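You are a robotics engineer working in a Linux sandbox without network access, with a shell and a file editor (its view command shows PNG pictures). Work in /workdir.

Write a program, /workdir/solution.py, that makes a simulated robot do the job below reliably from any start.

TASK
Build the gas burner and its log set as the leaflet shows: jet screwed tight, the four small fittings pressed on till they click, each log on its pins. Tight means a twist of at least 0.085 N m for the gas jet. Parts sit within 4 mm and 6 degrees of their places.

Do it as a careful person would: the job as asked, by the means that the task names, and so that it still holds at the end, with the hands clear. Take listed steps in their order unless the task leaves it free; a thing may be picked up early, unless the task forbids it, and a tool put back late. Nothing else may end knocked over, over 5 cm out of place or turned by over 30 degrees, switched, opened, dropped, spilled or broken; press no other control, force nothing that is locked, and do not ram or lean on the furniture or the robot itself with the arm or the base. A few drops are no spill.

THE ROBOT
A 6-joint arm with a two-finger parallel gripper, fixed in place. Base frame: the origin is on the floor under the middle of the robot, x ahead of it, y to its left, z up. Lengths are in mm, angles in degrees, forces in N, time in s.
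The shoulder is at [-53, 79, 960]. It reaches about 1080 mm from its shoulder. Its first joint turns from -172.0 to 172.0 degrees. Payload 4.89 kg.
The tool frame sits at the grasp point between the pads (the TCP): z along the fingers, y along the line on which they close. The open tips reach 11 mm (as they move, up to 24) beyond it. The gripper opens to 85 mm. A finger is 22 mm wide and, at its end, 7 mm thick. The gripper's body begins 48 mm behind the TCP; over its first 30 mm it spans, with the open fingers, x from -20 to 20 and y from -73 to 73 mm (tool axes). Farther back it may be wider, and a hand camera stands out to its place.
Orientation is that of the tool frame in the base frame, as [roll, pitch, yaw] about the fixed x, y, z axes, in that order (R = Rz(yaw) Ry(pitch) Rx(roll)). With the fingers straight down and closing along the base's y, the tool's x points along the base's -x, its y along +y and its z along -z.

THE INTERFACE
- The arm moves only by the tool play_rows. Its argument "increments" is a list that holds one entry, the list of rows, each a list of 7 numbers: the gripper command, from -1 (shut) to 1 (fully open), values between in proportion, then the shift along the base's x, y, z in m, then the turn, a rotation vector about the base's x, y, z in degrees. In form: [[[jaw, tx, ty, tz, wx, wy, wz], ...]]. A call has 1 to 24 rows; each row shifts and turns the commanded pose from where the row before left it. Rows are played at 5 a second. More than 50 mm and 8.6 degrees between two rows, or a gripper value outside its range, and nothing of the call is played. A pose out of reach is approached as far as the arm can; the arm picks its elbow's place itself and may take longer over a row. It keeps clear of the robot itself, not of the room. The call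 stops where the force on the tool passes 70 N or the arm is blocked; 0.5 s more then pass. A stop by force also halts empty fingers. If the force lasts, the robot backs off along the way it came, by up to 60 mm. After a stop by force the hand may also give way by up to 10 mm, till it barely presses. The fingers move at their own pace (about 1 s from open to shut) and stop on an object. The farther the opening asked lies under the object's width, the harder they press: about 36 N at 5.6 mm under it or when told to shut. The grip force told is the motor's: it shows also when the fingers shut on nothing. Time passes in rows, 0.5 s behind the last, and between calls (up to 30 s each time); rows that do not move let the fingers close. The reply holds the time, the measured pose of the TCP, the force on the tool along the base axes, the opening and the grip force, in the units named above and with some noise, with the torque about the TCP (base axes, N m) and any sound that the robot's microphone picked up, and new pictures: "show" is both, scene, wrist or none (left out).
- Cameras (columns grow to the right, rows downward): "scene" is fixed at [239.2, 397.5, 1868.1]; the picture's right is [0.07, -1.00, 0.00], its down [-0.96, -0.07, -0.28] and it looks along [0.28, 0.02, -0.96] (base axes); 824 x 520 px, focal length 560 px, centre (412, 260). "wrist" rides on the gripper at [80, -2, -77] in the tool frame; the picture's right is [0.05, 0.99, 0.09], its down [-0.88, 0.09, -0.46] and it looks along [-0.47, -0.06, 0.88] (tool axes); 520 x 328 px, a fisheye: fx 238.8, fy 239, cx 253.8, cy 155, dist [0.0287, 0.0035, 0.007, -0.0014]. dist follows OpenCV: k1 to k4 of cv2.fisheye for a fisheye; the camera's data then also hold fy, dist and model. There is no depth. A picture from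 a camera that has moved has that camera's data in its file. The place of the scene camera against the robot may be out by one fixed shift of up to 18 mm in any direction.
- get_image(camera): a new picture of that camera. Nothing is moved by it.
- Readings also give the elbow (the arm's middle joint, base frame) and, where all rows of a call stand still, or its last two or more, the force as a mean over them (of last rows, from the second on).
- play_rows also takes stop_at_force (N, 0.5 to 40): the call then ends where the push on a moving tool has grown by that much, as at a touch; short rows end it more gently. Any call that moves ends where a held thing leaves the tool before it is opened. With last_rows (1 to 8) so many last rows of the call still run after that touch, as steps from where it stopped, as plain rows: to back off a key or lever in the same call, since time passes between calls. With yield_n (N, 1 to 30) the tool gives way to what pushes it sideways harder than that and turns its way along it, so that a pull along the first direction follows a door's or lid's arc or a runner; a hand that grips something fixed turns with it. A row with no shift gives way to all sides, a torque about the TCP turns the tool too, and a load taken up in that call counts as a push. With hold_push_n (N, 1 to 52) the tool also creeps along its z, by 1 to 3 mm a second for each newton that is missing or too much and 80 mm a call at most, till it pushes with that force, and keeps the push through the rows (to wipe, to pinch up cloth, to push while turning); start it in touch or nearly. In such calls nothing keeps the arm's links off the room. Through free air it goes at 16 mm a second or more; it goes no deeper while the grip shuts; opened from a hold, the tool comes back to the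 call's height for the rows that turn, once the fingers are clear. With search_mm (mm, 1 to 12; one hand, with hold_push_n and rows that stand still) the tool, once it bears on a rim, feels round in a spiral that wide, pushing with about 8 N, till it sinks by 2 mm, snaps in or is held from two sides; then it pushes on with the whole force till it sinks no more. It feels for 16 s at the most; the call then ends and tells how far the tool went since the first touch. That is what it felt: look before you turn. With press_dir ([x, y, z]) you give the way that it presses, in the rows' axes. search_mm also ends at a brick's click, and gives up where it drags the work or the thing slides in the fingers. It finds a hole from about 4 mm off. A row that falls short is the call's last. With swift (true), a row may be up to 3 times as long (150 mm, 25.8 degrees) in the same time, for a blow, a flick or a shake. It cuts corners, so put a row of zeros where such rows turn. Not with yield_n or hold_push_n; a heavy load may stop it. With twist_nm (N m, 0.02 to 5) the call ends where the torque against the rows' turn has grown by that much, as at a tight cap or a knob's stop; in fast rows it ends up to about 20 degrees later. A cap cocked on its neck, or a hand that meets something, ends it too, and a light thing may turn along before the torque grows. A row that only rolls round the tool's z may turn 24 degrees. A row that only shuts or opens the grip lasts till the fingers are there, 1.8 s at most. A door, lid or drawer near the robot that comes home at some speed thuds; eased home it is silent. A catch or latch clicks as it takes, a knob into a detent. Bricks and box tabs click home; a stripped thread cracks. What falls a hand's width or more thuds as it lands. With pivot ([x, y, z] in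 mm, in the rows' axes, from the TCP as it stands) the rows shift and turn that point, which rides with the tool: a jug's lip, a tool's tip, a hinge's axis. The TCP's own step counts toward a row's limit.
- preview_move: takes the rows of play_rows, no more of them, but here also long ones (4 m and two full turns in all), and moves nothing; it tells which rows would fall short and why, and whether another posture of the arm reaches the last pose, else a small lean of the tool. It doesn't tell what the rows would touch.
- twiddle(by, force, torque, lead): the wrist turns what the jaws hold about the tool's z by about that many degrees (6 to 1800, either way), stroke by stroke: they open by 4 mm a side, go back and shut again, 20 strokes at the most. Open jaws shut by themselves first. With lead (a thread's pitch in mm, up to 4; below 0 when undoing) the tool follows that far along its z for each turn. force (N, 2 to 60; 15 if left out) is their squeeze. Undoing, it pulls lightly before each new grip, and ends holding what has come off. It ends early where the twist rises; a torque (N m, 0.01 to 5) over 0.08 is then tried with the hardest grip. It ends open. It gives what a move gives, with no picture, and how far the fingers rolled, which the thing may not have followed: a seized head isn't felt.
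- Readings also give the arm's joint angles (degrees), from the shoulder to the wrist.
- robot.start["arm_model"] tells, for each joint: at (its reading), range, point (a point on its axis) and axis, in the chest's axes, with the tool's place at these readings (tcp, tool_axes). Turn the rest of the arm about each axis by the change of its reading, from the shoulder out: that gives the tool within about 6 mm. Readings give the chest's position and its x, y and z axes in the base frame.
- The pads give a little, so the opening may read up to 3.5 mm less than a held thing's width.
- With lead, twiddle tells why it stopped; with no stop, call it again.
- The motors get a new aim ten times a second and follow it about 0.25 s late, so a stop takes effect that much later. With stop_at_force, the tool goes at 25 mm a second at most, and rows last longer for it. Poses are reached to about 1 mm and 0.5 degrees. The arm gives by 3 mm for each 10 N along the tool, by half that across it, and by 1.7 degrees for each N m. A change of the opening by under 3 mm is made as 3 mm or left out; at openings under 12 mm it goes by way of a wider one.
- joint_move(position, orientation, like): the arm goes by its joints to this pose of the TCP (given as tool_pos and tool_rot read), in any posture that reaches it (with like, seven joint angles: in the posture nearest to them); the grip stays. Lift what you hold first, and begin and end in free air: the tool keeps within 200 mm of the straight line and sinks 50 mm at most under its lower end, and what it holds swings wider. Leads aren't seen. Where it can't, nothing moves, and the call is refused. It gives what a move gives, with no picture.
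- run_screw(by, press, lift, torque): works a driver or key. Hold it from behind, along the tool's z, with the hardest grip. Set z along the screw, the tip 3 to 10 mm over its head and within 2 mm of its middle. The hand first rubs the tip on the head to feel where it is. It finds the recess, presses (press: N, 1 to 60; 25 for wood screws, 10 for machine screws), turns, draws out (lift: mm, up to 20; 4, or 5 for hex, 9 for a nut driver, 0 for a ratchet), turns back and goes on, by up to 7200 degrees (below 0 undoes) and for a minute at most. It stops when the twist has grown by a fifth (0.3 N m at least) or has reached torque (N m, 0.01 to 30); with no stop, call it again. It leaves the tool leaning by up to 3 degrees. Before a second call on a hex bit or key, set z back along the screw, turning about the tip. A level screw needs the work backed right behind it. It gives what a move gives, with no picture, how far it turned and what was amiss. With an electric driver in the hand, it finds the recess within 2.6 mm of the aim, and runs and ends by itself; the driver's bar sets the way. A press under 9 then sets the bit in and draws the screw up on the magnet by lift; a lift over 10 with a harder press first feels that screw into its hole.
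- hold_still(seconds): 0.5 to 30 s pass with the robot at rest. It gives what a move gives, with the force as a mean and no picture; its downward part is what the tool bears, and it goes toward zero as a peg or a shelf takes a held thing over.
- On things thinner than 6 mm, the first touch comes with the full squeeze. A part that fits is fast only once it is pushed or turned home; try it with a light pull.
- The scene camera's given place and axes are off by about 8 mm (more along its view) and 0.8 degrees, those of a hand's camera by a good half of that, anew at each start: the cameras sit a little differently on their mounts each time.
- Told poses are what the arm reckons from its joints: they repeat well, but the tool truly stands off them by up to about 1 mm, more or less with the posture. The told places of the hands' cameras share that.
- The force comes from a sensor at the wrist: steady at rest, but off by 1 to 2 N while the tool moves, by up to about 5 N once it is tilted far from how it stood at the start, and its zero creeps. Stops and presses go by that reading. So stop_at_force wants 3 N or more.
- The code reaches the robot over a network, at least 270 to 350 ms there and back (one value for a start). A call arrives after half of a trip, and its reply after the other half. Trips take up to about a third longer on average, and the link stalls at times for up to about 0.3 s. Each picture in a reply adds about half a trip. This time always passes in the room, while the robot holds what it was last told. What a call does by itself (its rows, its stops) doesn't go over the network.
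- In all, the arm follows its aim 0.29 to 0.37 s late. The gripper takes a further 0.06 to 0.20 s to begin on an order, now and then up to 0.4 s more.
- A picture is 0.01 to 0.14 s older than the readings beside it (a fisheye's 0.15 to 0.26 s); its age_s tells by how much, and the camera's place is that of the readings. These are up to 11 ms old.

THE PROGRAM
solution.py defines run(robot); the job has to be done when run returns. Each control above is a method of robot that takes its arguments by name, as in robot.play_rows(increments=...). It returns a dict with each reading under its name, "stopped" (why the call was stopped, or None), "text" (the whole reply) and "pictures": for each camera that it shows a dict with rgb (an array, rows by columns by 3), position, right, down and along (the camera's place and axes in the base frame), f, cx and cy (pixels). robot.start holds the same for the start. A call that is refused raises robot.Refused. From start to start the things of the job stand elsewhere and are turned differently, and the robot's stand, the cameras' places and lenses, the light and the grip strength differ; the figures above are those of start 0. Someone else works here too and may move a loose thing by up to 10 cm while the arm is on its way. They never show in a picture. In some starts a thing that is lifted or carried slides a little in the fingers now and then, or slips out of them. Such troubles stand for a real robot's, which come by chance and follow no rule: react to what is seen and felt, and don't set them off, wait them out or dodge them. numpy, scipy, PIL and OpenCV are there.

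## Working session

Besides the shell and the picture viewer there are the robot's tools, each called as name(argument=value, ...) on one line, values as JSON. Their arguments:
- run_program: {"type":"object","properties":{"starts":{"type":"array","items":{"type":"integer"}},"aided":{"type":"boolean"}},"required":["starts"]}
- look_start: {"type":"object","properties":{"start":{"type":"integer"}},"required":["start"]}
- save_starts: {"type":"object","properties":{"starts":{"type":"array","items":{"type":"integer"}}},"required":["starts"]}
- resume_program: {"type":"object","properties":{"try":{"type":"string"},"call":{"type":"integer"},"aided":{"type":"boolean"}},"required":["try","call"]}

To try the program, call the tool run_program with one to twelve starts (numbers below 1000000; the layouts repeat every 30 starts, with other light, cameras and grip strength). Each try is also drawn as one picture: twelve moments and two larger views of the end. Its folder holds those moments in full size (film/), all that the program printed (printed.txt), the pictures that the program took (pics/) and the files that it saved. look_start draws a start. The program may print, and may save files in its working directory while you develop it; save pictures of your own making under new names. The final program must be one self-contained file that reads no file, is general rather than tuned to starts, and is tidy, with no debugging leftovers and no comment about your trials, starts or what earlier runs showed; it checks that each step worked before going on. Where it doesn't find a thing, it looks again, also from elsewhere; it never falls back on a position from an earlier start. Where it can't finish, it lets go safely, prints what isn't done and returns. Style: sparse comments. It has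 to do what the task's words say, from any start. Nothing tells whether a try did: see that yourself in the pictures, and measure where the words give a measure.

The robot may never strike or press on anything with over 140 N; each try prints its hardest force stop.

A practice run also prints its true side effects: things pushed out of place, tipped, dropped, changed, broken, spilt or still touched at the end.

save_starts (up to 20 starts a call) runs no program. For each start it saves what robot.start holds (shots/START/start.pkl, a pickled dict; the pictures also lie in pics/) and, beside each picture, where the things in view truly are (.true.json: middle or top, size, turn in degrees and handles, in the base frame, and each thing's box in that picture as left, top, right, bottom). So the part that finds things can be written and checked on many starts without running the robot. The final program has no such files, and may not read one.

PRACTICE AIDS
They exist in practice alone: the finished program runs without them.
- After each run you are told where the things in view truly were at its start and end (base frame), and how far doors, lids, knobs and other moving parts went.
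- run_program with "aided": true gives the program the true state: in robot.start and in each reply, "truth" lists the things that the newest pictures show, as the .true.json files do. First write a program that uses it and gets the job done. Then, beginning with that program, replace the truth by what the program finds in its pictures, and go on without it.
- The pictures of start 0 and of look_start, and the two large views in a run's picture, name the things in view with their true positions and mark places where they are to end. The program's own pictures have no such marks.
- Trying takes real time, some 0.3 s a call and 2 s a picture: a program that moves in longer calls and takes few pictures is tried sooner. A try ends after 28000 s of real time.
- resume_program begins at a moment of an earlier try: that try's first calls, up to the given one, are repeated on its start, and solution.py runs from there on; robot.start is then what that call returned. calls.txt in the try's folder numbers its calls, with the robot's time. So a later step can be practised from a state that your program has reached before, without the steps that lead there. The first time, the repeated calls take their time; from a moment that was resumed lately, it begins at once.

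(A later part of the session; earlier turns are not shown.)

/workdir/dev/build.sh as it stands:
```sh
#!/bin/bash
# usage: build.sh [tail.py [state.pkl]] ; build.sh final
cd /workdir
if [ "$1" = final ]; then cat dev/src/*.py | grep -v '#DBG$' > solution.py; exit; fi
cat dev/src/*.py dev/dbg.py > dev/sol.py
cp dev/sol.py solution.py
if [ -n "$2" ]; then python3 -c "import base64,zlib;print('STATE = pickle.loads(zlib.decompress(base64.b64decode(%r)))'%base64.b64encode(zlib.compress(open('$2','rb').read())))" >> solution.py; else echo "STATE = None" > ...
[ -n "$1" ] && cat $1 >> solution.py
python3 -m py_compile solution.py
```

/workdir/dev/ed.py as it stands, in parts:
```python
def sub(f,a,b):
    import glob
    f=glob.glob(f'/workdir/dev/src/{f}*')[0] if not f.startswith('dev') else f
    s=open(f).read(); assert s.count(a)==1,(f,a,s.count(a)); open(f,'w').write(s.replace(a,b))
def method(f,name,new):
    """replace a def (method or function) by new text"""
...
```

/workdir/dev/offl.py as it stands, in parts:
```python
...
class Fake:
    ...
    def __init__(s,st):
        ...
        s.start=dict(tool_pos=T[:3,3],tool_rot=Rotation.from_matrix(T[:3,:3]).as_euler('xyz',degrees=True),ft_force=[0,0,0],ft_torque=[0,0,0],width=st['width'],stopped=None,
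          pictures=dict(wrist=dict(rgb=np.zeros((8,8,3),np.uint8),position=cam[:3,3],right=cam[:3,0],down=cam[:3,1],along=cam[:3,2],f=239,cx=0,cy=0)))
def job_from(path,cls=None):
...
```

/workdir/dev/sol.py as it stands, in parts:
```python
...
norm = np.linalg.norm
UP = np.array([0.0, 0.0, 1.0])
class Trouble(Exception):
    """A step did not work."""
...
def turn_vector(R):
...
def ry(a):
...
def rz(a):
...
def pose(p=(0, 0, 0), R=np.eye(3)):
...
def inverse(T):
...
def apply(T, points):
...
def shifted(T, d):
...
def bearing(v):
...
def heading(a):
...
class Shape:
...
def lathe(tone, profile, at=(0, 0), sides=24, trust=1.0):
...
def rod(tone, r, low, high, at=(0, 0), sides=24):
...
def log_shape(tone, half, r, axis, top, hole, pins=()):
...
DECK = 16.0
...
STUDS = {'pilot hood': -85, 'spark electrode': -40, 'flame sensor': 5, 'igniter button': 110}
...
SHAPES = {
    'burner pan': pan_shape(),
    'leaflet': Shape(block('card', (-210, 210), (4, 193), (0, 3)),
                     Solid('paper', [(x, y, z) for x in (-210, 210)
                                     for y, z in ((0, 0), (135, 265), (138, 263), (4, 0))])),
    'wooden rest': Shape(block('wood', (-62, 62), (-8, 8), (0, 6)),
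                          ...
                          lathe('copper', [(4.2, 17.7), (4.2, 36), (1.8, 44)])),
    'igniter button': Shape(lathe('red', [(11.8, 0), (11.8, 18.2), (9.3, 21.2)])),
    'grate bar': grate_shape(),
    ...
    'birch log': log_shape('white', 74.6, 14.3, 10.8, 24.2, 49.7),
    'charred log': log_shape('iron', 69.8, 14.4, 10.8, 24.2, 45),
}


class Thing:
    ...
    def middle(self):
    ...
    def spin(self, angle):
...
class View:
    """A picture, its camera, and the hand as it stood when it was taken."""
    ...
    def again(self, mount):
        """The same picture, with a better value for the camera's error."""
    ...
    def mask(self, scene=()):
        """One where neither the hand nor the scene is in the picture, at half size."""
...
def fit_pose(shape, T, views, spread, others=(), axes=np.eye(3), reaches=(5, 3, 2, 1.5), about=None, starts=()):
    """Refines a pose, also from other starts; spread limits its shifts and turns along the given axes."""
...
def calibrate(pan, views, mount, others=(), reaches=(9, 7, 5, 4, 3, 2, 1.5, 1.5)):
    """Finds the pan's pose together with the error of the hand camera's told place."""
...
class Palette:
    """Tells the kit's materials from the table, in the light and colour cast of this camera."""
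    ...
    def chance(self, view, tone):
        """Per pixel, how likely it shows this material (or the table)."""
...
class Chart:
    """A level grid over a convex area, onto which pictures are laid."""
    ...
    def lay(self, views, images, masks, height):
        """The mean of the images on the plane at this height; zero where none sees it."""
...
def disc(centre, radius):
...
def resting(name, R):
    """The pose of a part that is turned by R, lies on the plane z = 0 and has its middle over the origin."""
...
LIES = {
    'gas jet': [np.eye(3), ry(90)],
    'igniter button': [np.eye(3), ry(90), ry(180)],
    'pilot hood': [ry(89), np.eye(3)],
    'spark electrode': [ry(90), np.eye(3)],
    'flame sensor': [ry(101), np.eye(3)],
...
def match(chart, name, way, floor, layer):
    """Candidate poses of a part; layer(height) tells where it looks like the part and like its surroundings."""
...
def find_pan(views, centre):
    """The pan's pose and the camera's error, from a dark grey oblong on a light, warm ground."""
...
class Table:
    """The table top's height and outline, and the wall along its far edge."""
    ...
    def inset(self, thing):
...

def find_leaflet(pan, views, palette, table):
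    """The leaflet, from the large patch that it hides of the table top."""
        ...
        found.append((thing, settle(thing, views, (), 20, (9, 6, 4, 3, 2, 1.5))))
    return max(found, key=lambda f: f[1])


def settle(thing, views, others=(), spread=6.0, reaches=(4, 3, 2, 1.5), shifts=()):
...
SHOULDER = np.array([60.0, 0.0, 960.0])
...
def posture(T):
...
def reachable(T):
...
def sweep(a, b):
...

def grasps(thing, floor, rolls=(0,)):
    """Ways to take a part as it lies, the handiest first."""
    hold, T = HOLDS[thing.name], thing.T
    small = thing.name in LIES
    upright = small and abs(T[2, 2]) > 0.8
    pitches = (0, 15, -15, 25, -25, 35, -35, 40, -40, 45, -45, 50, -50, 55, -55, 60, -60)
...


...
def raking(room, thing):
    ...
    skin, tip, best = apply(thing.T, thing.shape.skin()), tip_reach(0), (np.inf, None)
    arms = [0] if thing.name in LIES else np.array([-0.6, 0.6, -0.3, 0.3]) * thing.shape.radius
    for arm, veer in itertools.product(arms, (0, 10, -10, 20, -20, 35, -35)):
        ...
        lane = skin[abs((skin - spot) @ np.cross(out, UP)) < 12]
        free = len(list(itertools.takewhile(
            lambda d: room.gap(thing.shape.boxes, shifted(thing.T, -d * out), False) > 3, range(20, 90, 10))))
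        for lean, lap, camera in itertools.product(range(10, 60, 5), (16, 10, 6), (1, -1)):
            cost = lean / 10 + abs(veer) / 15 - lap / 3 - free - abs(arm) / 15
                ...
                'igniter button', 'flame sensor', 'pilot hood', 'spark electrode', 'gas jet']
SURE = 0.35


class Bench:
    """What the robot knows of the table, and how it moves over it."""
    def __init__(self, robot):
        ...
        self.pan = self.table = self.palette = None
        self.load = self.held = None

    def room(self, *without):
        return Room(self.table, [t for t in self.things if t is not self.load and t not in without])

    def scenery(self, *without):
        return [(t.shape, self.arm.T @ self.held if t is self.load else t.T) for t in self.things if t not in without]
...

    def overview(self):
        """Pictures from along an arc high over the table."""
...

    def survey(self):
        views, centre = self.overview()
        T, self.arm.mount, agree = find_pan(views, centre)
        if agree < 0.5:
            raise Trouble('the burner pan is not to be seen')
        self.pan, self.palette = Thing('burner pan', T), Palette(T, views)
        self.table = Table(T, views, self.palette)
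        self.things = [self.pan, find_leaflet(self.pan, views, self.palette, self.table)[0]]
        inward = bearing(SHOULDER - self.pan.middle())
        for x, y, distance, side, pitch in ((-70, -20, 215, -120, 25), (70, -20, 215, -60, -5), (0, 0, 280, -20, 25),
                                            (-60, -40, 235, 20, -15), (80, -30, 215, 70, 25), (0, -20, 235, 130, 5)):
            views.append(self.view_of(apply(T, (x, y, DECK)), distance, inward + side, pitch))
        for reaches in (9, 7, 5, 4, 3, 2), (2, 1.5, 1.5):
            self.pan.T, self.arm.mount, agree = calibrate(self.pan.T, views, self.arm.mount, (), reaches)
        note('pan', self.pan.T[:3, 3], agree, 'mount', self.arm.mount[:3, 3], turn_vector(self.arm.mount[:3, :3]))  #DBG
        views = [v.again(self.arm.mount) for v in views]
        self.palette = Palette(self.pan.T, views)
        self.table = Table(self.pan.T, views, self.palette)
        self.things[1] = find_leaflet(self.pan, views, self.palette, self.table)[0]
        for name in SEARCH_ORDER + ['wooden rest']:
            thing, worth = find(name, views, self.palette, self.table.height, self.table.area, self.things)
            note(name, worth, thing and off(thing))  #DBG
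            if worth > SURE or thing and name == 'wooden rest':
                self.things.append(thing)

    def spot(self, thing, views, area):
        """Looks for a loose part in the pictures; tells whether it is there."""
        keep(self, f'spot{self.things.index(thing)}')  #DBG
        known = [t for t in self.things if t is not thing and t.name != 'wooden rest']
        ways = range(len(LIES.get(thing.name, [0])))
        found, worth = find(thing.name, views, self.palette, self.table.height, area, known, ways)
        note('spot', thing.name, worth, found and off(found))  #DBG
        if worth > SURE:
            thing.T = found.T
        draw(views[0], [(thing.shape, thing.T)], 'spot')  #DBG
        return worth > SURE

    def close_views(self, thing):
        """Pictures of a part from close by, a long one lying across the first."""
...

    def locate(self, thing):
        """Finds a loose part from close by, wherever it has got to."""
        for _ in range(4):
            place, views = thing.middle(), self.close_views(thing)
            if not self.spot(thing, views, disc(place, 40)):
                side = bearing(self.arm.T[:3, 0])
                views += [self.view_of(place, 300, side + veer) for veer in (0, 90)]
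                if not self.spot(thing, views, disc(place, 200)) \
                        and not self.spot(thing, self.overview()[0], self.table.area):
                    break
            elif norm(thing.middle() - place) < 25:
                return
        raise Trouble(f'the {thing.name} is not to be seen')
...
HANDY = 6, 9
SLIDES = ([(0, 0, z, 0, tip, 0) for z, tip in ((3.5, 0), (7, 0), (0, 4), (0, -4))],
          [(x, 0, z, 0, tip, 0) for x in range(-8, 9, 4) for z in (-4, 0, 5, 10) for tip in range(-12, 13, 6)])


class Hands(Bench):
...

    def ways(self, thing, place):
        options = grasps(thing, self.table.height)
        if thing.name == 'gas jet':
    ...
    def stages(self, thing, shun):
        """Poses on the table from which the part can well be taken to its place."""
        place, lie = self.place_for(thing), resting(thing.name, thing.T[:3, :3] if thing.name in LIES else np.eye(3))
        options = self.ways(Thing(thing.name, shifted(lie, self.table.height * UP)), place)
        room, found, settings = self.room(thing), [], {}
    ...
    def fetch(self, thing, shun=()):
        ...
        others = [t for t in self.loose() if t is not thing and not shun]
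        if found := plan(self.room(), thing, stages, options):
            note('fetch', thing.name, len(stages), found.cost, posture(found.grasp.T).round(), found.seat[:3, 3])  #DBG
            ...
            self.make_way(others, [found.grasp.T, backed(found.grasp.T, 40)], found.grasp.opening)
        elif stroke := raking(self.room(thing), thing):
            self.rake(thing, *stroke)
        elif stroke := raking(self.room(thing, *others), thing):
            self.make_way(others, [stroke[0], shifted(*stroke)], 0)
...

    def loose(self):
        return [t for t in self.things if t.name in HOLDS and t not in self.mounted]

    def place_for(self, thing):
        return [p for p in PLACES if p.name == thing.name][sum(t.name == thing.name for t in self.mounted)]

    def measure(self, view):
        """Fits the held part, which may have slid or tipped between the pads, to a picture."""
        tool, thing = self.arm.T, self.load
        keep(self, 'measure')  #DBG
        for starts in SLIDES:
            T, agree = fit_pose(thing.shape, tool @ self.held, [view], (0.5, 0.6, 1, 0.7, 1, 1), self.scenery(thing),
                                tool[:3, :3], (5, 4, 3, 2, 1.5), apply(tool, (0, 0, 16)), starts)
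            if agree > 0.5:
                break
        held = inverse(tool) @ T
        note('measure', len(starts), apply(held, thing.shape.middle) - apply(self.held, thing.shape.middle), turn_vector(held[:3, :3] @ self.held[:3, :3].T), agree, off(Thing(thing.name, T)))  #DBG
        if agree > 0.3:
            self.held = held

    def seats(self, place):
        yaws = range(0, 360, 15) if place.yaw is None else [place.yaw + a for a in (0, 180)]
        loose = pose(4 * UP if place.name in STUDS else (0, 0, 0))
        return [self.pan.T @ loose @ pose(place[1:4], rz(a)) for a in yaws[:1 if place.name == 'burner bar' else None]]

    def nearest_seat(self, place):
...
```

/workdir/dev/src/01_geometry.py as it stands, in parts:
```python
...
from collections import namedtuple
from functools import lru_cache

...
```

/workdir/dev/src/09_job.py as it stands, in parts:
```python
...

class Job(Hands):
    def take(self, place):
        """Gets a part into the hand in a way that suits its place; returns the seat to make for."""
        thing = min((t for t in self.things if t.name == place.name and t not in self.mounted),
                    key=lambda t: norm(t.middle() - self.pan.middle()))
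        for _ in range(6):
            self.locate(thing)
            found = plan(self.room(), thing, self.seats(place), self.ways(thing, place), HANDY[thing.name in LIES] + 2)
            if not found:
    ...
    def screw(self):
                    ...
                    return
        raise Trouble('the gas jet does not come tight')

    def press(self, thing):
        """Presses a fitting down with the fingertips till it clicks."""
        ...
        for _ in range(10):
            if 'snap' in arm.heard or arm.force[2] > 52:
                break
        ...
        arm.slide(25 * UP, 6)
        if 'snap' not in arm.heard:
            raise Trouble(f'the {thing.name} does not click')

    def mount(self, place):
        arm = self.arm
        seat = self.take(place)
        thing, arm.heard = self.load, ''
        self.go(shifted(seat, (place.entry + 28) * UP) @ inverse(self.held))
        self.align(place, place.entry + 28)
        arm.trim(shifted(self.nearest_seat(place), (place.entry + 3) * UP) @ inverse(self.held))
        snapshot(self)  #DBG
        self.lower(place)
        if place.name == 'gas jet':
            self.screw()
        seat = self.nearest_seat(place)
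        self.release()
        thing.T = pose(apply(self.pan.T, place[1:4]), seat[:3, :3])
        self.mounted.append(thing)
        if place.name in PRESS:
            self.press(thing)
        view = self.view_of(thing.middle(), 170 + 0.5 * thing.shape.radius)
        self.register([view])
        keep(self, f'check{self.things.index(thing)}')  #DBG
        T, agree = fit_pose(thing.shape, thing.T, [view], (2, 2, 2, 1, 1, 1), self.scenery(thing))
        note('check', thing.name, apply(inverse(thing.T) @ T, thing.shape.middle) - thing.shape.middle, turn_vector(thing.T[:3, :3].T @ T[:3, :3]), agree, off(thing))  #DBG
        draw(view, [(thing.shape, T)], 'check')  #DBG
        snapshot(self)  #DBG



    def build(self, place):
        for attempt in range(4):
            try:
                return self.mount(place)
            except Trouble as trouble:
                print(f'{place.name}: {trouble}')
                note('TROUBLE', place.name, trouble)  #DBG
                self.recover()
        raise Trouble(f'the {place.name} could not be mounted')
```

```bash
cd /workdir && cat > /tmp/p1.py <<'E'
import sys; sys.path.insert(0,'/workdir/dev')
from ed import *
# models
sub('02',"""    'igniter button': Shape(lathe('red', [(11.8, 0), (11.8, 18.2), (9.3, 21.2)])),""",
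"""    'igniter button': Shape(lathe('red', [(11.8, 0), (11.8, 18.2), (9.3, 21.2)]), rod('hole', 4.1, -0.1, 0.1)),""")
sub('02',"""    'charred log': log_shape('iron', 69.8, 14.4, 10.8, 24.2, 45),
}
""","""    'charred log': log_shape('iron', 69.8, 14.4, 10.8, 24.2, 45),
}
SHAPES['studs'] = Shape(*[s for s in SHAPES['burner pan'].solids if s.tone != 'pan'])
""")
# finding
method('04','find','''
def find(name, views, palette, floor, area, known, ways=(0,), ground='table'):
    """The likeliest place of a part among what the known things leave uncovered, and its worth."""
    shape, others = SHAPES[name], [(t.shape, t.T) for t in known]
    chart = Chart(area, 2 if name in LIES else 3.5, shape.radius)
    floor += 2 * (name == 'burner bar')
    masks, images = [v.mask(others) for v in views], []
    for view in views:
        own, bare = palette.chance(view, shape.tone), palette.chance(view, ground)
        images.append(np.dstack([own - bare, 0.5 * bare - own]))
    reaches = (4, 3, 2, 1.5) if name in LIES else (7, 5, 3, 2, 1.5)
    shifts = () if name in LIES or len(views) > 5 else (-5, 5, -10, 10, -16, 16)
    best = None, 0
    for way in ways:
        for T, score in match(chart, name, way, floor, lambda z: chart.lay(views, images, masks, z)):
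            # Upside down a part has the same outline, and is told only by its bore.
            score *= 1.08 if T[2, 2] < -0.9 else 1
            if score < max(0.2, best[1]):
                break
            ended = name == 'burner bar' or abs(T[2, 2]) < 0.9
            for angle in (0, 180) if ended else (0, 20, 40) if name == 'gas jet' else (0,):
                thing = Thing(name, T)
                thing.spin(angle)
                worth = score * settle(thing, views, others, 6, reaches, shifts)
                best = max(best, (thing, worth), key=lambda b: b[1])
    return best
''')
# grasps
sub('06',"""def grasps(thing, floor, rolls=(0,)):
    \"\"\"Ways to take a part as it lies, the handiest first.\"\"\"
    hold, T = HOLDS[thing.name], thing.T
""","""def grasps(thing, floor, rolls=(0,)):
    \"\"\"Ways to take a part as it lies, the handiest first.\"\"\"
    hold, T = HOLDS[thing.name], thing.T
    floor += DECK * (apply(T, thing.shape.points)[:, 2].min() > floor + DECK - 4)
""")
sub('06',"""        free = len(list(itertools.takewhile(
            lambda d: room.gap(thing.shape.boxes, shifted(thing.T, -d * out), False) > 3, range(20, 90, 10))))
""","""        stops = (Thing(thing.name, shifted(thing.T, -d * out)) for d in range(20, 90, 10))
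        free = len(list(itertools.takewhile(
            lambda t: room.gap(t.shape.boxes, t.T, False) > 3 and room.table.inset(t) > inset, stops)))
""")
sub('06',"""    arms = [0] if thing.name in LIES""","""    inset = min(40, room.table.inset(thing) - 5)
    arms = [0] if thing.name in LIES""")
E
python3 /tmp/p1.py; grep -h " rake " runs/0[23]*/notes.txt | cut -c1-120; python3 - <<'E'
import sys; sys.path.insert(0,'dev')
from sol import *
for r,s in ((620,-90),(480,-30),(700,-130),(500,30),(680,-140),(520,-20)):
    T=pose(SHOULDER + r * heading(20) + 80 * UP, hand_axes(20+s)); print(r,s,posture(T).round(),reachable(T))
E
```

```text
[30 86s cpu23] rake charred log [ 27. 797. 765.  25.  86.  -8.] [-65.37 -46.12  -0.  ]
[29 81s cpu23] rake flame sensor [ 16. 809. 775.  43.  76. 165.] [-64.22 -47.71  -0.  ]
[39 114s cpu24] rake flame sensor [  21.  806.  775.   22.  102. -153.] [-69.14  10.95  -0.  ]
[466 1054s cpu52] rake birch log [ 25. 802. 780.  53.  73. 168.] [-55.4  -57.71  -0.  ]
[293 683s cpu68] rake igniter button [ -11.  642.  762.   10.   92. -170.] [-74.81  28.33  -0.  ]
[291 739s cpu71] rake igniter button [ 29. 428. 763.  10.  88. 166.] [-58.07 -55.03  -0.  ]
[306 734s cpu71] rake igniter button [ 56. 730. 770.   9.  85. 151.] [ -6.62 -79.73  -0.  ]
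[270 666s cpu69] rake igniter button [-72. 543. 778.   9.  86. 158.] [-51.24  61.43  -0.  ]
[280 718s cpu99] rake igniter button [-75. 464. 780.   9.  86. 157.] [-49.84  62.58  -0.  ]
620 -90 [   8.  505. 1040.   -0.   90. -102.] True
480 -30 [   4.  361. 1040.   -0.   90. -166.] True
700 -130 [   9.  587. 1040.   -0.   90.  -61.] True
500 30 [   4.  382. 1040.    0.   90.  134.] True
680 -140 [   9.  567. 1040.   -0.   90.  -51.] True
520 -20 [   5.  402. 1040.   -0.   90. -175.] False
```

```bash
cd /workdir && cat > /tmp/p2.py <<'E'
import sys; sys.path.insert(0,'/workdir/dev')
from ed import *
sub('07',"SURE = 0.35\n","""SURE = 0.35
# Radius of each arc from which the table is surveyed, and the side to which the camera is turned on it.
ARCS = (620, -90), (480, -45), (700, -135)
""")
sub('07',"""        self.load = self.held = None

""","""        self.load = self.held = None
        scene = View(robot.start['pictures']['scene']).T
        self.centre = scene[:3, 3] + scene[:3, 2] * (SHOULDER[2] - 220 - scene[2, 3]) / scene[2, 2]

""")
method('07','overview','''
    def overview(self, radius, side):
        """Pictures from along an arc high over the table."""
        turns = bearing(self.centre - SHOULDER) + np.array([-60, -42, -24, -6, 12, 30, 48])
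        views = []
        for b in turns if bearing(self.arm.T[:3, 3] - SHOULDER) < turns[3] else turns[::-1]:
            T = pose(SHOULDER + radius * heading(b) + 80 * UP, hand_axes(b + side))
            if not self.table:
                self.arm.follow(sweep(posture(self.arm.T), posture(T)))
            elif self.gap(T) > 15:
                self.go(T)
            views.append(self.arm.look())
        return views
''')
method('07','survey','''
    def survey(self):
        """Finds the pan, the camera's error, the table and the parts."""
        views = []
        for arc in ARCS:
            views += self.overview(*arc)
            T, mount, agree = find_pan([v.again(self.arm.mount) for v in views], self.centre)
            if agree > 0.5:
                break
        else:
            raise Trouble('the burner pan is not to be seen')
        self.set_out(T, mount, views)
        inward = bearing(SHOULDER - self.pan.middle())
        for x, y, distance, side, pitch in ((-70, -20, 215, -120, 25), (70, -20, 215, -60, -5), (0, 0, 280, -20, 25),
                                            (-60, -40, 235, 20, -15), (80, -30, 215, 70, 25), (0, -20, 235, 130, 5)):
            views.append(self.view_of(apply(T, (x, y, DECK)), distance, inward + side, pitch))
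        for reaches in (9, 7, 5, 4, 3, 2), (2, 1.5, 1.5):
            T, mount, agree = calibrate(T, views, mount, (), reaches)
        note('pan', T[:3, 3], agree, 'mount', mount[:3, 3], turn_vector(mount[:3, :3]))  #DBG
        self.set_out(T, mount, views)
        arcs = list(ARCS[1:])
        for name in SEARCH_ORDER:
            while not self.discover(name, views, SURE) and arcs:
                views += self.overview(*arcs.pop())
        self.discover('wooden rest', views, 0)

    def set_out(self, T, mount, views):
        self.pan, self.arm.mount = Thing('burner pan', T), mount
        self.palette = Palette(T, [v.again(mount) for v in views])
        self.table = Table(T, views, self.palette)
        self.things = [self.pan, find_leaflet(self.pan, views, self.palette, self.table)]

    def discover(self, name, views, least):
        thing, worth = find(name, views, self.palette, self.table.height, self.table.area, self.things)
        note(name, worth, thing and off(thing))  #DBG
        self.things += [thing] * (worth > least)
        return worth > least
''')
sub('07',"self.things += [thing] * (worth > least)","if worth > least:\n            self.things.append(thing)")
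sub('04',"    return max(found, key=lambda f: f[1])\n","    return max(found, key=lambda f: f[1])[0]\n")
method('07','spot','''
    def seek(self, thing, name, views, area):
        """The likeliest part of that name on the table or else on the pan, and its worth."""
        known = [t for t in self.things[1:] if t is not thing and t.name != 'wooden rest']
        ways, floor = range(len(LIES.get(name, [0]))), self.table.height
        found = find(name, views, self.palette, floor, area, known + [self.pan], ways)
        rim = cv2.convexHull(np.float32(apply(self.pan.T, self.pan.shape.points)[:, :2]))
        size, deck = cv2.intersectConvexConvex(np.float32(area), rim)
        if found[1] > SURE or size < 100:
            return found
        return find(name, views, self.palette, floor + DECK, deck[:, 0], known + [Thing('studs', self.pan.T)], ways, 'pan')

    def spot(self, thing, views, area):
        """Looks for a loose part in the pictures; tells whether it is there."""
        keep(self, f'spot{self.things.index(thing)}')  #DBG
        found, worth = self.seek(thing, thing.name, views, area)
        note('spot', thing.name, worth, found and off(found))  #DBG
        if worth > SURE:
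            thing.T = found.T
        draw(views[0], [(thing.shape, thing.T)], 'spot')  #DBG
        return worth > SURE

    def mistaken(self, thing, views):
        """Tells whether a small part looks more like another one, and if so swaps the two."""
        rivals = [t for t in self.loose() if t.name in LIES and thing.name in LIES]
        best = max(rivals, key=lambda t: self.seek(thing, t.name, views, disc(thing.middle(), 15))[1], default=thing)
        thing.T, best.T = best.T, thing.T
        if best is not thing: note('TROUBLE', 'mistaken', thing.name, best.name)  #DBG
        return best is not thing

    def search(self, thing):
        """Looks for a part round where it was, then all over the table."""
        place, side = thing.middle(), bearing(self.arm.T[:3, 0])
        return self.spot(thing, [self.view_of(place, 300, side + veer) for veer in (0, 90)], disc(place, 200)) \\
            or any(self.spot(thing, self.overview(*arc), self.table.area) for arc in ARCS)
''')
method('07','locate','''
    def locate(self, thing):
        """Finds a loose part from close by, wherever it has got to."""
        for _ in range(5):
            place, views = thing.middle(), self.close_views(thing)
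            if self.spot(thing, views, disc(place, 40)):
                if norm(thing.middle() - place) < 25 and not self.mistaken(thing, views):
                    return
            elif not self.search(thing):
                break
        raise Trouble(f'the {thing.name} is not to be seen')
''')
method('07','register','''
    def move_pan(self, T):
        change = T @ inverse(self.pan.T)
        for thing in [self.pan] + self.mounted:
            thing.T = change @ thing.T

    def register(self, view):
        """Fits the pan and what is on it to a fresh picture."""
        T, agree = fit_pose(self.assembly(), self.pan.T, [view], (2, 2, 0.6, 0.02, 0.02, 0.6),
                            self.scenery(self.pan, *self.mounted), reaches=(4, 3, 2, 1.5))
        note('register', T[:3, 3] - self.pan.T[:3, 3], turn_vector(T[:3, :3] @ self.pan.T[:3, :3].T), agree)  #DBG
        if agree < 0.48:
            self.search_pan()
            raise Trouble('the burner pan was not where it had been')
        self.move_pan(T)

    def search_pan(self):
        views, others = self.overview(*ARCS[0]), self.scenery(self.pan, *self.mounted)
        shape, best = self.assembly(), (self.pan.T, 0.5)
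        for T in patches('burner pan', views, self.palette, self.table, others):
            T = T @ pose(R=rz(180 * (T[:3, 0] @ self.pan.T[:3, 0] < 0)))
            best = max(best, fit_pose(shape, T, views, (20, 20, 0.1, 0.02, 0.02, 5), others,
                                      reaches=(9, 7, 5, 4, 3, 2, 1.5)), key=lambda b: b[1])
        note('pan found', best[0][:3, 3] - self.pan.T[:3, 3], best[1])  #DBG
        self.move_pan(best[0])
''')
method('04','find_leaflet','''
def patches(name, views, palette, table, others):
    """Candidate poses of a large thing, from the patch that it hides of the table top."""
    chart = Chart(table.area, 5, 60)
    images = [1 - 2 * palette.chance(v, 'table') for v in views]
    hidden = chart.lay(views, images, [v.mask(others) for v in views], table.height)[..., 0] * chart.within
    return [T for T, _ in match(chart, name, 0, table.height, lambda z: np.dstack([hidden, -hidden]))]


def find_leaflet(pan, views, palette, table):
    found = []
    for T in patches('leaflet', views, palette, table, [(pan.shape, pan.T)]):
        thing = Thing('leaflet', T)
        if T[:3, 1] @ (thing.middle() - SHOULDER) < 0:
            thing.spin(180)
        found.append((thing, settle(thing, views, (), 20, (9, 6, 4, 3, 2, 1.5))))
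    return max(found, key=lambda f: f[1])[0]
''')
method('08','loose','')
sub('07',"""    def scenery(self""","""    def loose(self):
        return [t for t in self.things if t.name in HOLDS and t not in self.mounted]

    def scenery(self""")
# hands
sub('08',"self.register([view])","self.register(view)")
sub('08',"""SLIDES = ([(0, 0, z, 0, tip, 0) for z, tip in ((3.5, 0), (7, 0), (0, 4), (0, -4))],
          [(x, 0, z, 0, tip, 0) for x in range(-8, 9, 4) for z in (-4, 0, 5, 10) for tip in range(-12, 13, 6)])
""","""# Shifts and turns, in the tool's axes, by which a part may have slid between the pads.
SLIDES = [(0, 0, 3.5, 0, 0, 0), (0, 0, 7, 0, 0, 0), (0, 0, 0, 0, 4, 0), (0, 0, 0, 0, -4, 0)]
WIDE_SLIDES = [(x, 0, z, 0, tip, 0) for tip in (0, 6, -6, 12, -12) for x in range(-8, 9, 4) for z in (-4, 0, 5, 10)]
""")
method('08','measure','''
    def measure(self, view):
        """Fits the held part, which may have slid or tipped between the pads, to a picture."""
        tool, thing = self.arm.T, self.load
        keep(self, 'measure')  #DBG

        def fit(starts):
            return fit_pose(thing.shape, tool @ self.held, [view], (0.5, 0.6, 1, 0.7, 1, 1), self.scenery(thing),
                            tool[:3, :3], (5, 4, 3, 2, 1.5), apply(tool, (0, 0, 16)), starts)

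        T, agree = fit(SLIDES[:2] if thing.name in LIES else SLIDES)
        wide = None  #DBG
        if agree < 0.5 and (wide := fit(WIDE_SLIDES))[1] > max(0.5, agree + 0.15):
            T, agree = wide
        held = inverse(tool) @ T  #DBG
        note('measure', 100 if wide else 4, apply(held, thing.shape.middle) - apply(self.held, thing.shape.middle), turn_vector(held[:3, :3] @ self.held[:3, :3].T), agree, off(Thing(thing.name, T)))  #DBG
        if agree > 0.3:
            self.held = inverse(tool) @ T
''')
sub('08',"""        place, lie = self.place_for(thing), resting(thing.name, thing.T[:3, :3] if thing.name in LIES else np.eye(3))
""","""        R = ry(90) if thing.T[2, 2] < -0.8 else thing.T[:3, :3] if thing.name in STUDS else np.eye(3)
        place, lie = self.place_for(thing), resting(thing.name, R)
""")
sub('08',"""        elif stroke := raking(self.room(thing), thing):""","""        elif far and (stroke := raking(self.room(thing), thing)):""")
sub('08',"""        elif stroke := raking(self.room(thing, *others), thing):""","""        elif far and (stroke := raking(self.room(thing, *others), thing)):""")
sub('08',"""        if found := plan(self.room(), thing, stages, options):""","""        far = norm((thing.middle() - SHOULDER)[:2]) > 750
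        if found := plan(self.room(), thing, stages, options):""")
sub('08',"self.ways(Thing(thing.name, shifted(lie, self.table.height * UP)), place)","self.ways(Thing(thing.name, shifted(lie, self.table.height * UP)))")
sub('08',"    def ways(self, thing, place):\n","    def ways(self, thing):\n        \"\"\"The grasps that suit the mounting of a part.\"\"\"\n")
sub('09',"self.ways(thing, place)","self.ways(thing)")
# job
sub('09',"""        thing = min((t for t in self.things if t.name == place.name and t not in self.mounted),
                    key=lambda t: norm(t.middle() - self.pan.middle()))
""","""        if not any(t.name == place.name for t in self.loose()) \\
                and not any(self.discover(place.name, self.overview(*arc), SURE / 2) for arc in ARCS):
            raise Trouble(f'the {place.name} is not to be seen')
        thing = min((t for t in self.loose() if t.name == place.name), key=lambda t: norm(t.middle() - self.pan.middle()))
""")
sub('09',"""        raise Trouble('the gas jet does not come tight')""","""        self.release()
        raise Trouble('the gas jet does not come tight')""")
sub('09',"""            if 'snap' in arm.heard or arm.force[2] > 52:""","""            if self.clicked() or arm.force[2] > 52:""")
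sub('09',"""        if 'snap' not in arm.heard:
            raise Trouble(f'the {thing.name} does not click')
""","")
sub('09',"""    def press(self, thing):""","""    def clicked(self):
        return self.arm.heard.rfind('snap') > self.arm.heard.rfind('pop')

    def press(self, thing):""")
s=open('/workdir/dev/src/09_job.py').read()
s=s[:s.index('    def mount(self')]+'''    def mount(self, place):
        """Takes the part, puts it on its place and lets go."""
        arm = self.arm
        seat = self.take(place)
        thing, arm.heard = self.load, ''
        self.go(shifted(seat, (place.entry + 28) * UP) @ inverse(self.held))
        self.align(place, place.entry + 28)
        arm.trim(shifted(self.nearest_seat(place), (place.entry + 3) * UP) @ inverse(self.held))
        snapshot(self)  #DBG
        self.lower(place)
        if place.name == 'gas jet':
            self.screw()
        seat = self.nearest_seat(place)
        self.release()
        thing.T = seat
        self.mounted.append(thing)

    def in_place(self, thing):
        """Tells whether a slanting look from some side shows the part where it belongs."""
        side = bearing(self.arm.T[:3, 0])
        for veer in (0, 60, 120, 200, 280):
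            view = self.view_of(thing.middle(), 175 + 0.5 * thing.shape.radius, side + veer, -10)
            self.register(view)
            keep(self, f'check{self.things.index(thing)}')  #DBG
            turns = [(0, 0, 0, 0, 0, a) for a in (15, 30, 45) if thing.name == 'gas jet']
            T, agree = fit_pose(thing.shape, thing.T, [view], (1, 1, 1, 1, 1, 1), self.scenery(thing), starts=turns)
            miss = apply(T, thing.shape.middle) - thing.middle()
            note('check', thing.name, miss, turn_vector(thing.T[:3, :3].T @ T[:3, :3]), agree, off(thing))  #DBG
            draw(view, [(thing.shape, T)], 'check')  #DBG
            if agree > 0.52 and norm(miss) < 3.5:
                return True
        return False

    def build(self, place):
        """Does one step of the leaflet, anew if it goes wrong."""
        for attempt in range(6):
            try:
                if attempt:
                    self.recover()
                if len(self.mounted) == self.done:
                    self.mount(place)
                    if place.name in PRESS:
                        self.press(self.mounted[-1])
                elif place.name in PRESS and not self.clicked():
                    self.press(self.mounted[-1])
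                if not self.in_place(self.mounted[-1]):
                    self.mounted.pop()
                    raise Trouble('it is not on its place')
                if place.name in PRESS and not self.clicked():
                    raise Trouble('it has not clicked')
                self.done += 1
                snapshot(self)  #DBG
                return
            except (Trouble, self.robot.Refused) as trouble:
                print(f'{place.name}: {trouble}')
                note('TROUBLE', place.name, trouble)  #DBG
        raise Trouble(f'the {place.name} could not be mounted')

    def stand_clear(self):
        """Sets down what is still in the hand and lifts the hand away."""
        arm = self.arm
        if self.load:
            with suppress(Trouble):
                self.recover()
        arm.holding = 0
        if self.load:
            arm.slide((self.table.height - arm.T[2, 3]) * UP, 4, 5)
            self.release()
        arm.line(raised(arm.T, max(0, SHOULDER[2] + 60 - arm.T[2, 3])))


def run(robot):
    robot = Spy(robot)  #DBG
    job = Job(robot)
    try:
        job.survey()
        snapshot(job)  #DBG
        for place in PLACES:
            job.build(place)
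        print('The burner and its log set are built.')
    except (Trouble, robot.Refused) as trouble:
        print(f'Stopped: {trouble}. Not done:', ', '.join(place.name for place in PLACES[job.done:]))
    job.stand_clear()
    snapshot(job)  #DBG
'''
s=s.replace("class Job(Hands):\n","class Job(Hands):\n    done = 0\n\n")
open('/workdir/dev/src/09_job.py','w').write(s)
sub('dev/offl.py',"f=239,cx=0,cy=0)))","f=239,cx=0,cy=0),scene=dict(st['scene'],rgb=np.zeros((8,8,3),np.uint8))))")
E
python3 /tmp/p2.py && dev/build.sh && python3 dev/t_btn.py | grep -v "0.0, 0.0"; grep -n -B3 -A12 "^def run" dev/e2.py 2>/dev/null | head -40; grep -l pop runs/0*/notes.txt runs/0*/printed.txt
```

```text
runs/031_start1/k0316_spot10.pkl [1.19, 0.67, 0.8]
runs/031_start11/k0293_spot10.pkl [1.39, 0.42, 1.12]
runs/031_start11/k0300_spot10.pkl [1.39, 0.49, 1.11]
runs/031_start4/k0291_spot10.pkl [1.14, 0.42, 0.92]
runs/031_start5/k0224_spot10.pkl [1.26, 0.66, 1.0]
runs/031_start6/k0311_spot10.pkl [1.15, 0.48, 0.82]
runs/031_start7/k0227_spot10.pkl [1.38, 0.49, 1.03]
runs/031_start8/k0306_spot10.pkl [1.4, 0.57, 1.12]
runs/031_start8/k0314_spot10.pkl [1.24, 0.49, 0.99]
runs/031_start9/k0270_spot10.pkl [1.41, 0.58, 1.14]
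runs/031_start9/k0280_spot10.pkl [1.35, 0.53, 1.09]
runs/031_start9/k0290_spot10.pkl [1.31, 0.45, 1.04]
1-
2-
3:def run(robot):
4-    job = Hands(Spy(robot)); arm = job.arm
5-    restore(job, STATE)
6-    bar = job.mounted[-1]; bar.T = job.pan.T @ pose((0, SPINE, 34))
7-    out = []
8-    ax = bearing(job.pan.T[:3, 0])
9-    for x, side, pitch, d in ((122, -90, -30, 150), (122, 0, -30, 150), (115, -45, 0, 150), (100, -90, 28, 190), (-122, -90, -30, 150), (-122, -150, -30, 150), (-115, -90, 0, 150), (0, -90, 28, 190), (0, -90, -20, 160), (-100, -90, 28, 190)):
10-        v = job.view_of(apply(job.pan.T, (x, SPINE, 42)), d, ax + side, pitch)
11-        job.register([v])
12-        out.append((v, job.pan.T))
13-        draw(v, [], 'bar', 2)
14-    pickle.dump([(dict(rgb=v.rgb, f=v.f[0], fy=v.f[1], cx=v.c[0], cy=v.c[1], dist=v.k, model='fisheye', position=v.T[:3, 3], right=v.T[:3, 0], down=v.T[:3, 1], along=v.T[:3, 2]), v.tool, arm.width, P) for v, P in out], open('views.pkl', 'wb'))
runs/024_start0/printed.txt
```

```bash
cd /workdir && sed -i 's/^from functools import lru_cache/from contextlib import suppress\nfrom functools import lru_cache/' dev/src/01_geometry.py && dev/build.sh
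```

```text
(no output)
```

run_program(starts=[4,10], aided=true)

```text
start 4: the program ran to its end; ended at 1151 s after 489 calls; force stops 0; side effects: none; picture: runs/032_start4/film.png
truly, at the start (base frame, mm): burner bar middle [254.0, 711.0, 748.0], turned 64.0 degrees; grate bar middle [676.0, 516.0, 772.0], turned -44.0 degrees; grate bar middle [650.0, 369.0, 772.0], turned -34.0 degrees; oak log middle [165.0, 747.0, 758.0], turned 59.0 degrees; ash log middle [-33.0, 827.0, 758.0], turned 174.0 degrees; birch log middle [820.0, 342.0, 745.0], turned -57.0 degrees; charred log middle [814.0, 648.0, 745.0], turned -135.0 degrees; birch log middle [644.0, 716.0, 745.0], turned 145.0 degrees; gas jet middle [402.0, 471.0, 743.0], turned 125.0 degrees; pilot hood middle [686.0, 279.0, 742.0], turned -31.0 degrees; spark electrode middle [751.0, 471.0, 742.0], turned 71.0 degrees; flame sensor middle [443.0, 777.0, 740.0], turned 38.0 degrees; igniter button middle [468.0, 386.0, 744.0], turned -63.0 degrees; burner pan middle [432.0, 622.0, 758.0], turned -30.0 degrees
truly, at the end (base frame, mm): burner bar middle [438.0, 639.0, 778.0], turned -30.0 degrees; grate bar middle [371.0, 677.0, 788.0], turned -30.0 degrees; grate bar middle [510.0, 598.0, 788.0], turned 150.0 degrees; oak log middle [463.0, 676.0, 830.0], turned 150.0 degrees; ash log middle [418.0, 599.0, 830.0], turned -30.0 degrees; birch log middle [508.0, 598.0, 851.0], turned -145.0 degrees; charred log middle [441.0, 637.0, 851.0], turned 60.0 degrees; birch log middle [372.0, 677.0, 851.0], turned 85.0 degrees; pilot hood middle [315.0, 590.0, 771.0], turned 165.0 degrees; spark electrode middle [354.0, 568.0, 773.0], turned -45.0 degrees; flame sensor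 middle [393.0, 545.0, 775.0], turned -45.0 degrees; igniter button middle [483.0, 492.0, 764.0], turned 28.0 degrees; burner pan middle [432.0, 622.0, 758.0], turned -30.0 degrees; wooden rest middle [245.0, 727.0, 737.0], turned -30.0 degrees; leaflet middle [563.0, 960.0, 866.0], turned -33.0 degrees
The burner and its log set are built.

start 10: the program ran to its end; ended at 1095 s after 492 calls; force stops 0; side effects: none; picture: runs/032_start10/film.png
truly, at the start (base frame, mm): burner bar middle [370.0, 830.0, 757.0], turned 59.0 degrees; grate bar middle [623.0, 268.0, 780.0], turned 55.0 degrees; grate bar middle [632.0, 412.0, 780.0], turned -27.0 degrees; oak log middle [276.0, 836.0, 766.0], turned -114.0 degrees; ash log middle [142.0, 882.0, 766.0], turned -155.0 degrees; birch log middle [801.0, 264.0, 753.0], turned -115.0 degrees; charred log middle [746.0, 512.0, 753.0], turned 121.0 degrees; birch log middle [903.0, 524.0, 753.0], turned -53.0 degrees; gas jet middle [730.0, 700.0, 751.0], turned -30.0 degrees; pilot hood middle [628.0, 693.0, 750.0], turned -23.0 degrees; spark electrode middle [504.0, 371.0, 750.0], turned -83.0 degrees; flame sensor middle [350.0, 502.0, 749.0], turned -158.0 degrees; igniter button middle [454.0, 405.0, 752.0], turned -121.0 degrees
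truly, at the end (base frame, mm): burner bar middle [507.0, 632.0, 787.0], turned -53.0 degrees; grate bar middle [556.0, 565.0, 796.0], turned -53.0 degrees; grate bar middle [460.0, 693.0, 796.0], turned -53.0 degrees; oak log middle [544.0, 657.0, 838.0], turned 127.0 degrees; ash log middle [472.0, 603.0, 838.0], turned 127.0 degrees; birch log middle [555.0, 567.0, 859.0], turned 12.0 degrees; charred log middle [508.0, 629.0, 859.0], turned -143.0 degrees; birch log middle [462.0, 693.0, 859.0], turned -118.0 degrees; pilot hood middle [374.0, 635.0, 780.0], turned -53.0 degrees; spark electrode middle [401.0, 599.0, 782.0], turned -51.0 degrees; flame sensor middle [428.0, 563.0, 784.0], turned -83.0 degrees; igniter button middle [491.0, 479.0, 772.0], turned 9.0 degrees; burner pan middle [495.0, 619.0, 766.0], turned -53.0 degrees; wooden rest middle [358.0, 819.0, 745.0], turned -24.0 degrees; leaflet middle [756.0, 847.0, 874.0], turned -35.0 degrees
The burner and its log set are built.
```

```bash
cd /workdir && dev/sum.sh 032; ls runs/032_start4 | grep -v '^[dks]0' ; grep -h check runs/032_start*/notes.txt | cut -c1-150; tail -3 runs/032_start4/calls.txt | cut -c1-300; du -sh runs; df -h . | tail -1
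```

```text
== runs/032_start4
 gas:0.97 f burne:0.92 pilot:0.96 f spark:0.87 f flame:0.91 ignit:1.00 grate:0.45 grate:0.56 grate:0.43 grate:0.56 ash:0.60 (reg@411 0.62) oak:0.74 birch:0.98 birch:0.93 charr:0.74
== runs/032_start10
 f gas:0.86 f burne:0.74 pilot:0.93 spark:0.92 flame:0.96 ignit:1.00 grate:0.70 grate:0.68 ash:0.78 oak:0.86 RAKE@412 birch:1.00 birch:1.00 charr:0.98
calls.txt
film
film.png
log.pkl
notes.txt
pics
printed.txt
solution.py
[81 266s cpu25] check gas jet [ 0.08 -0.03  0.16] [-0.02  0.03  0.02] 0.86 off [0.3 0.3 0.7] yaw 127.0 tilt 0
[137 398s cpu33] check burner bar [-0.15  0.47  0.63] [-0.22 -0.87  0.05] 0.74 off [-0.2 -0.1  0.4] yaw -53.0 tilt 0
[178 476s cpu35] check pilot hood [ 0.22 -0.09  0.26] [ 0.02 -0.    0.  ] 0.93 off [ 0.3  0.3 -0.1] yaw -53.0 tilt 0
[220 559s cpu36] check spark electrode [ 0.09 -0.07  0.21] [ 0.27 -0.28 -0.02] 0.92 off [ 0.4  0.1 -0.2] yaw -51.0 tilt 0
[260 636s cpu38] check flame sensor [ 0.   -0.04  0.04] [ 0.08 -0.04 -0.01] 0.96 off [ 0.5 -0.  -0.3] yaw -83.0 tilt 0
[302 711s cpu40] check igniter button [-0.42 -0.26  0.25] [ 0.13 -0.01 -0.02] 1.00 off [0.1 0.4 0.3] yaw 9.0 tilt 0
[332 764s cpu42] check grate bar [-0.32 -0.51  0.61] [-0.2   0.47 -0.05] 0.70 off [1.  0.7 0.1] yaw -53.0 tilt 0
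[361 819s cpu43] check grate bar [-0.23 -0.49  0.56] [-0.05  0.34 -0.11] 0.68 off [0.2 0.6 0.6] yaw -53.0 tilt 0
[383 866s cpu45] check ash log [ 0.15 -0.03  0.19] [-0.27 -0.23  0.05] 0.78 off [ 0.1 -0.5 -1.1] yaw 127.0 tilt 0
[410 919s cpu46] check oak log [-0.49 -0.14  0.15] [-0.24 -0.08 -0.15] 0.86 off [ 0.8 -0.2 -1. ] yaw 127.0 tilt 0
[446 1000s cpu49] check birch log [0.64 0.38 0.42] [-0.04  0.17  0.09] 1.00 off [-1.1  0.  -0.2] yaw -118.0 tilt 0
[471 1050s cpu51] check birch log [-0.16  0.79 -0.03] [ 0.   -0.18  0.14] 1.00 off [ 0.6 -0.6  0.4] yaw 12.0 tilt 0
[491 1092s cpu52] check charred log [0.06 0.11 0.04] [-0.   -0.02  0.2 ] 0.98 off [0.3 0.7 0. ] yaw -143.0 tilt 0
[63 233s cpu23] check gas jet [-0.13  0.1   0.17] [-0.    0.11 -0.1 ] 0.97 off [-0.2 -0.  -0.1] yaw -90.0 tilt 0
[117 365s cpu30] check burner bar [0.04 0.51 0.46] [-0.26 -0.44 -0.03] 0.92 off [-0.4  0.2  1.3] yaw -30.0 tilt 0
[160 450s cpu31] check pilot hood [0.03 0.19 0.  ] [ 0.07 -0.01  0.  ] 0.96 off [-0.8  0.3  0.7] yaw 165.0 tilt 0
[217 569s cpu35] check spark electrode [-0.03 -0.16 -0.01] [ 0.17  0.2  -0.  ] 0.87 off [-0.7 -0.3  1. ] yaw -45.0 tilt 0
[276 699s cpu38] check flame sensor [ 0.11 -0.15  0.01] [-0.06  0.25 -0.01] 0.91 off [0.2 0.2 0.9] yaw -45.0 tilt 0
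[310 764s cpu40] check igniter button [-0.03 -0.21 -0.02] [-0.3   0.01 -0.02] 1.00 off [-0.3 -0.   1.1] yaw 28.0 tilt 0
[340 818s cpu41] check grate bar [ 0.34 -0.18  0.13] [-0.26  0.14  0.14] 0.45 off [-0.2  0.4  0. ] yaw -30.0 tilt 0
[342 823s cpu41] check grate bar [ 0.17 -0.49 -0.06] [-0.22  0.05  0.07] 0.56 off [0.1 0.6 0.3] yaw -30.0 tilt 0
[368 879s cpu43] check grate bar [0.16 0.22 0.48] [-0.05 -0.24  0.01] 0.43 off [-0.9  0.3  0.2] yaw 150.0 tilt 0
[370 884s cpu43] check grate bar [ 0.04 -0.   -0.11] [0.07 0.09 0.01] 0.56 off [-0.9  0.6  0.3] yaw 150.0 tilt 0
[398 944s cpu45] check ash log [0.1  0.13 0.26] [0.12 0.25 0.25] 0.60 off [-0.3 -0.3 -0.6] yaw -30.0 tilt 0
[421 994s cpu47] check oak log [ 0.09 -0.36  0.23] [ 0.01 -0.24  0.44] 0.74 off [-0.3  0.7 -0.7] yaw 150.0 tilt 0
[442 1050s cpu49] check birch log [ 0.34 -0.29 -0.14] [ 0.14 -0.06 -0.24] 0.98 off [-0.3  0.4 -0. ] yaw 85.0 tilt 0
[466 1098s cpu51] check birch log [-0.01  0.02 -0.13] [-0.05  0.19 -0.2 ] 0.93 off [ 0.2 -0.2  0.3] yaw -145.0 tilt 0
[488 1148s cpu52] check charred log [ 0.24 -0.32 -0.07] [-0.08 -0.03 -0.19] 0.74 off [-1.   0.5  0.1] yaw 60.0 tilt 0
487 1148.5 s play_rows
488 1148.9 s get_image
489 1151.0 s play_rows
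1.3G	runs
/dev/vda        252G  2.9G   79G   4% /
```

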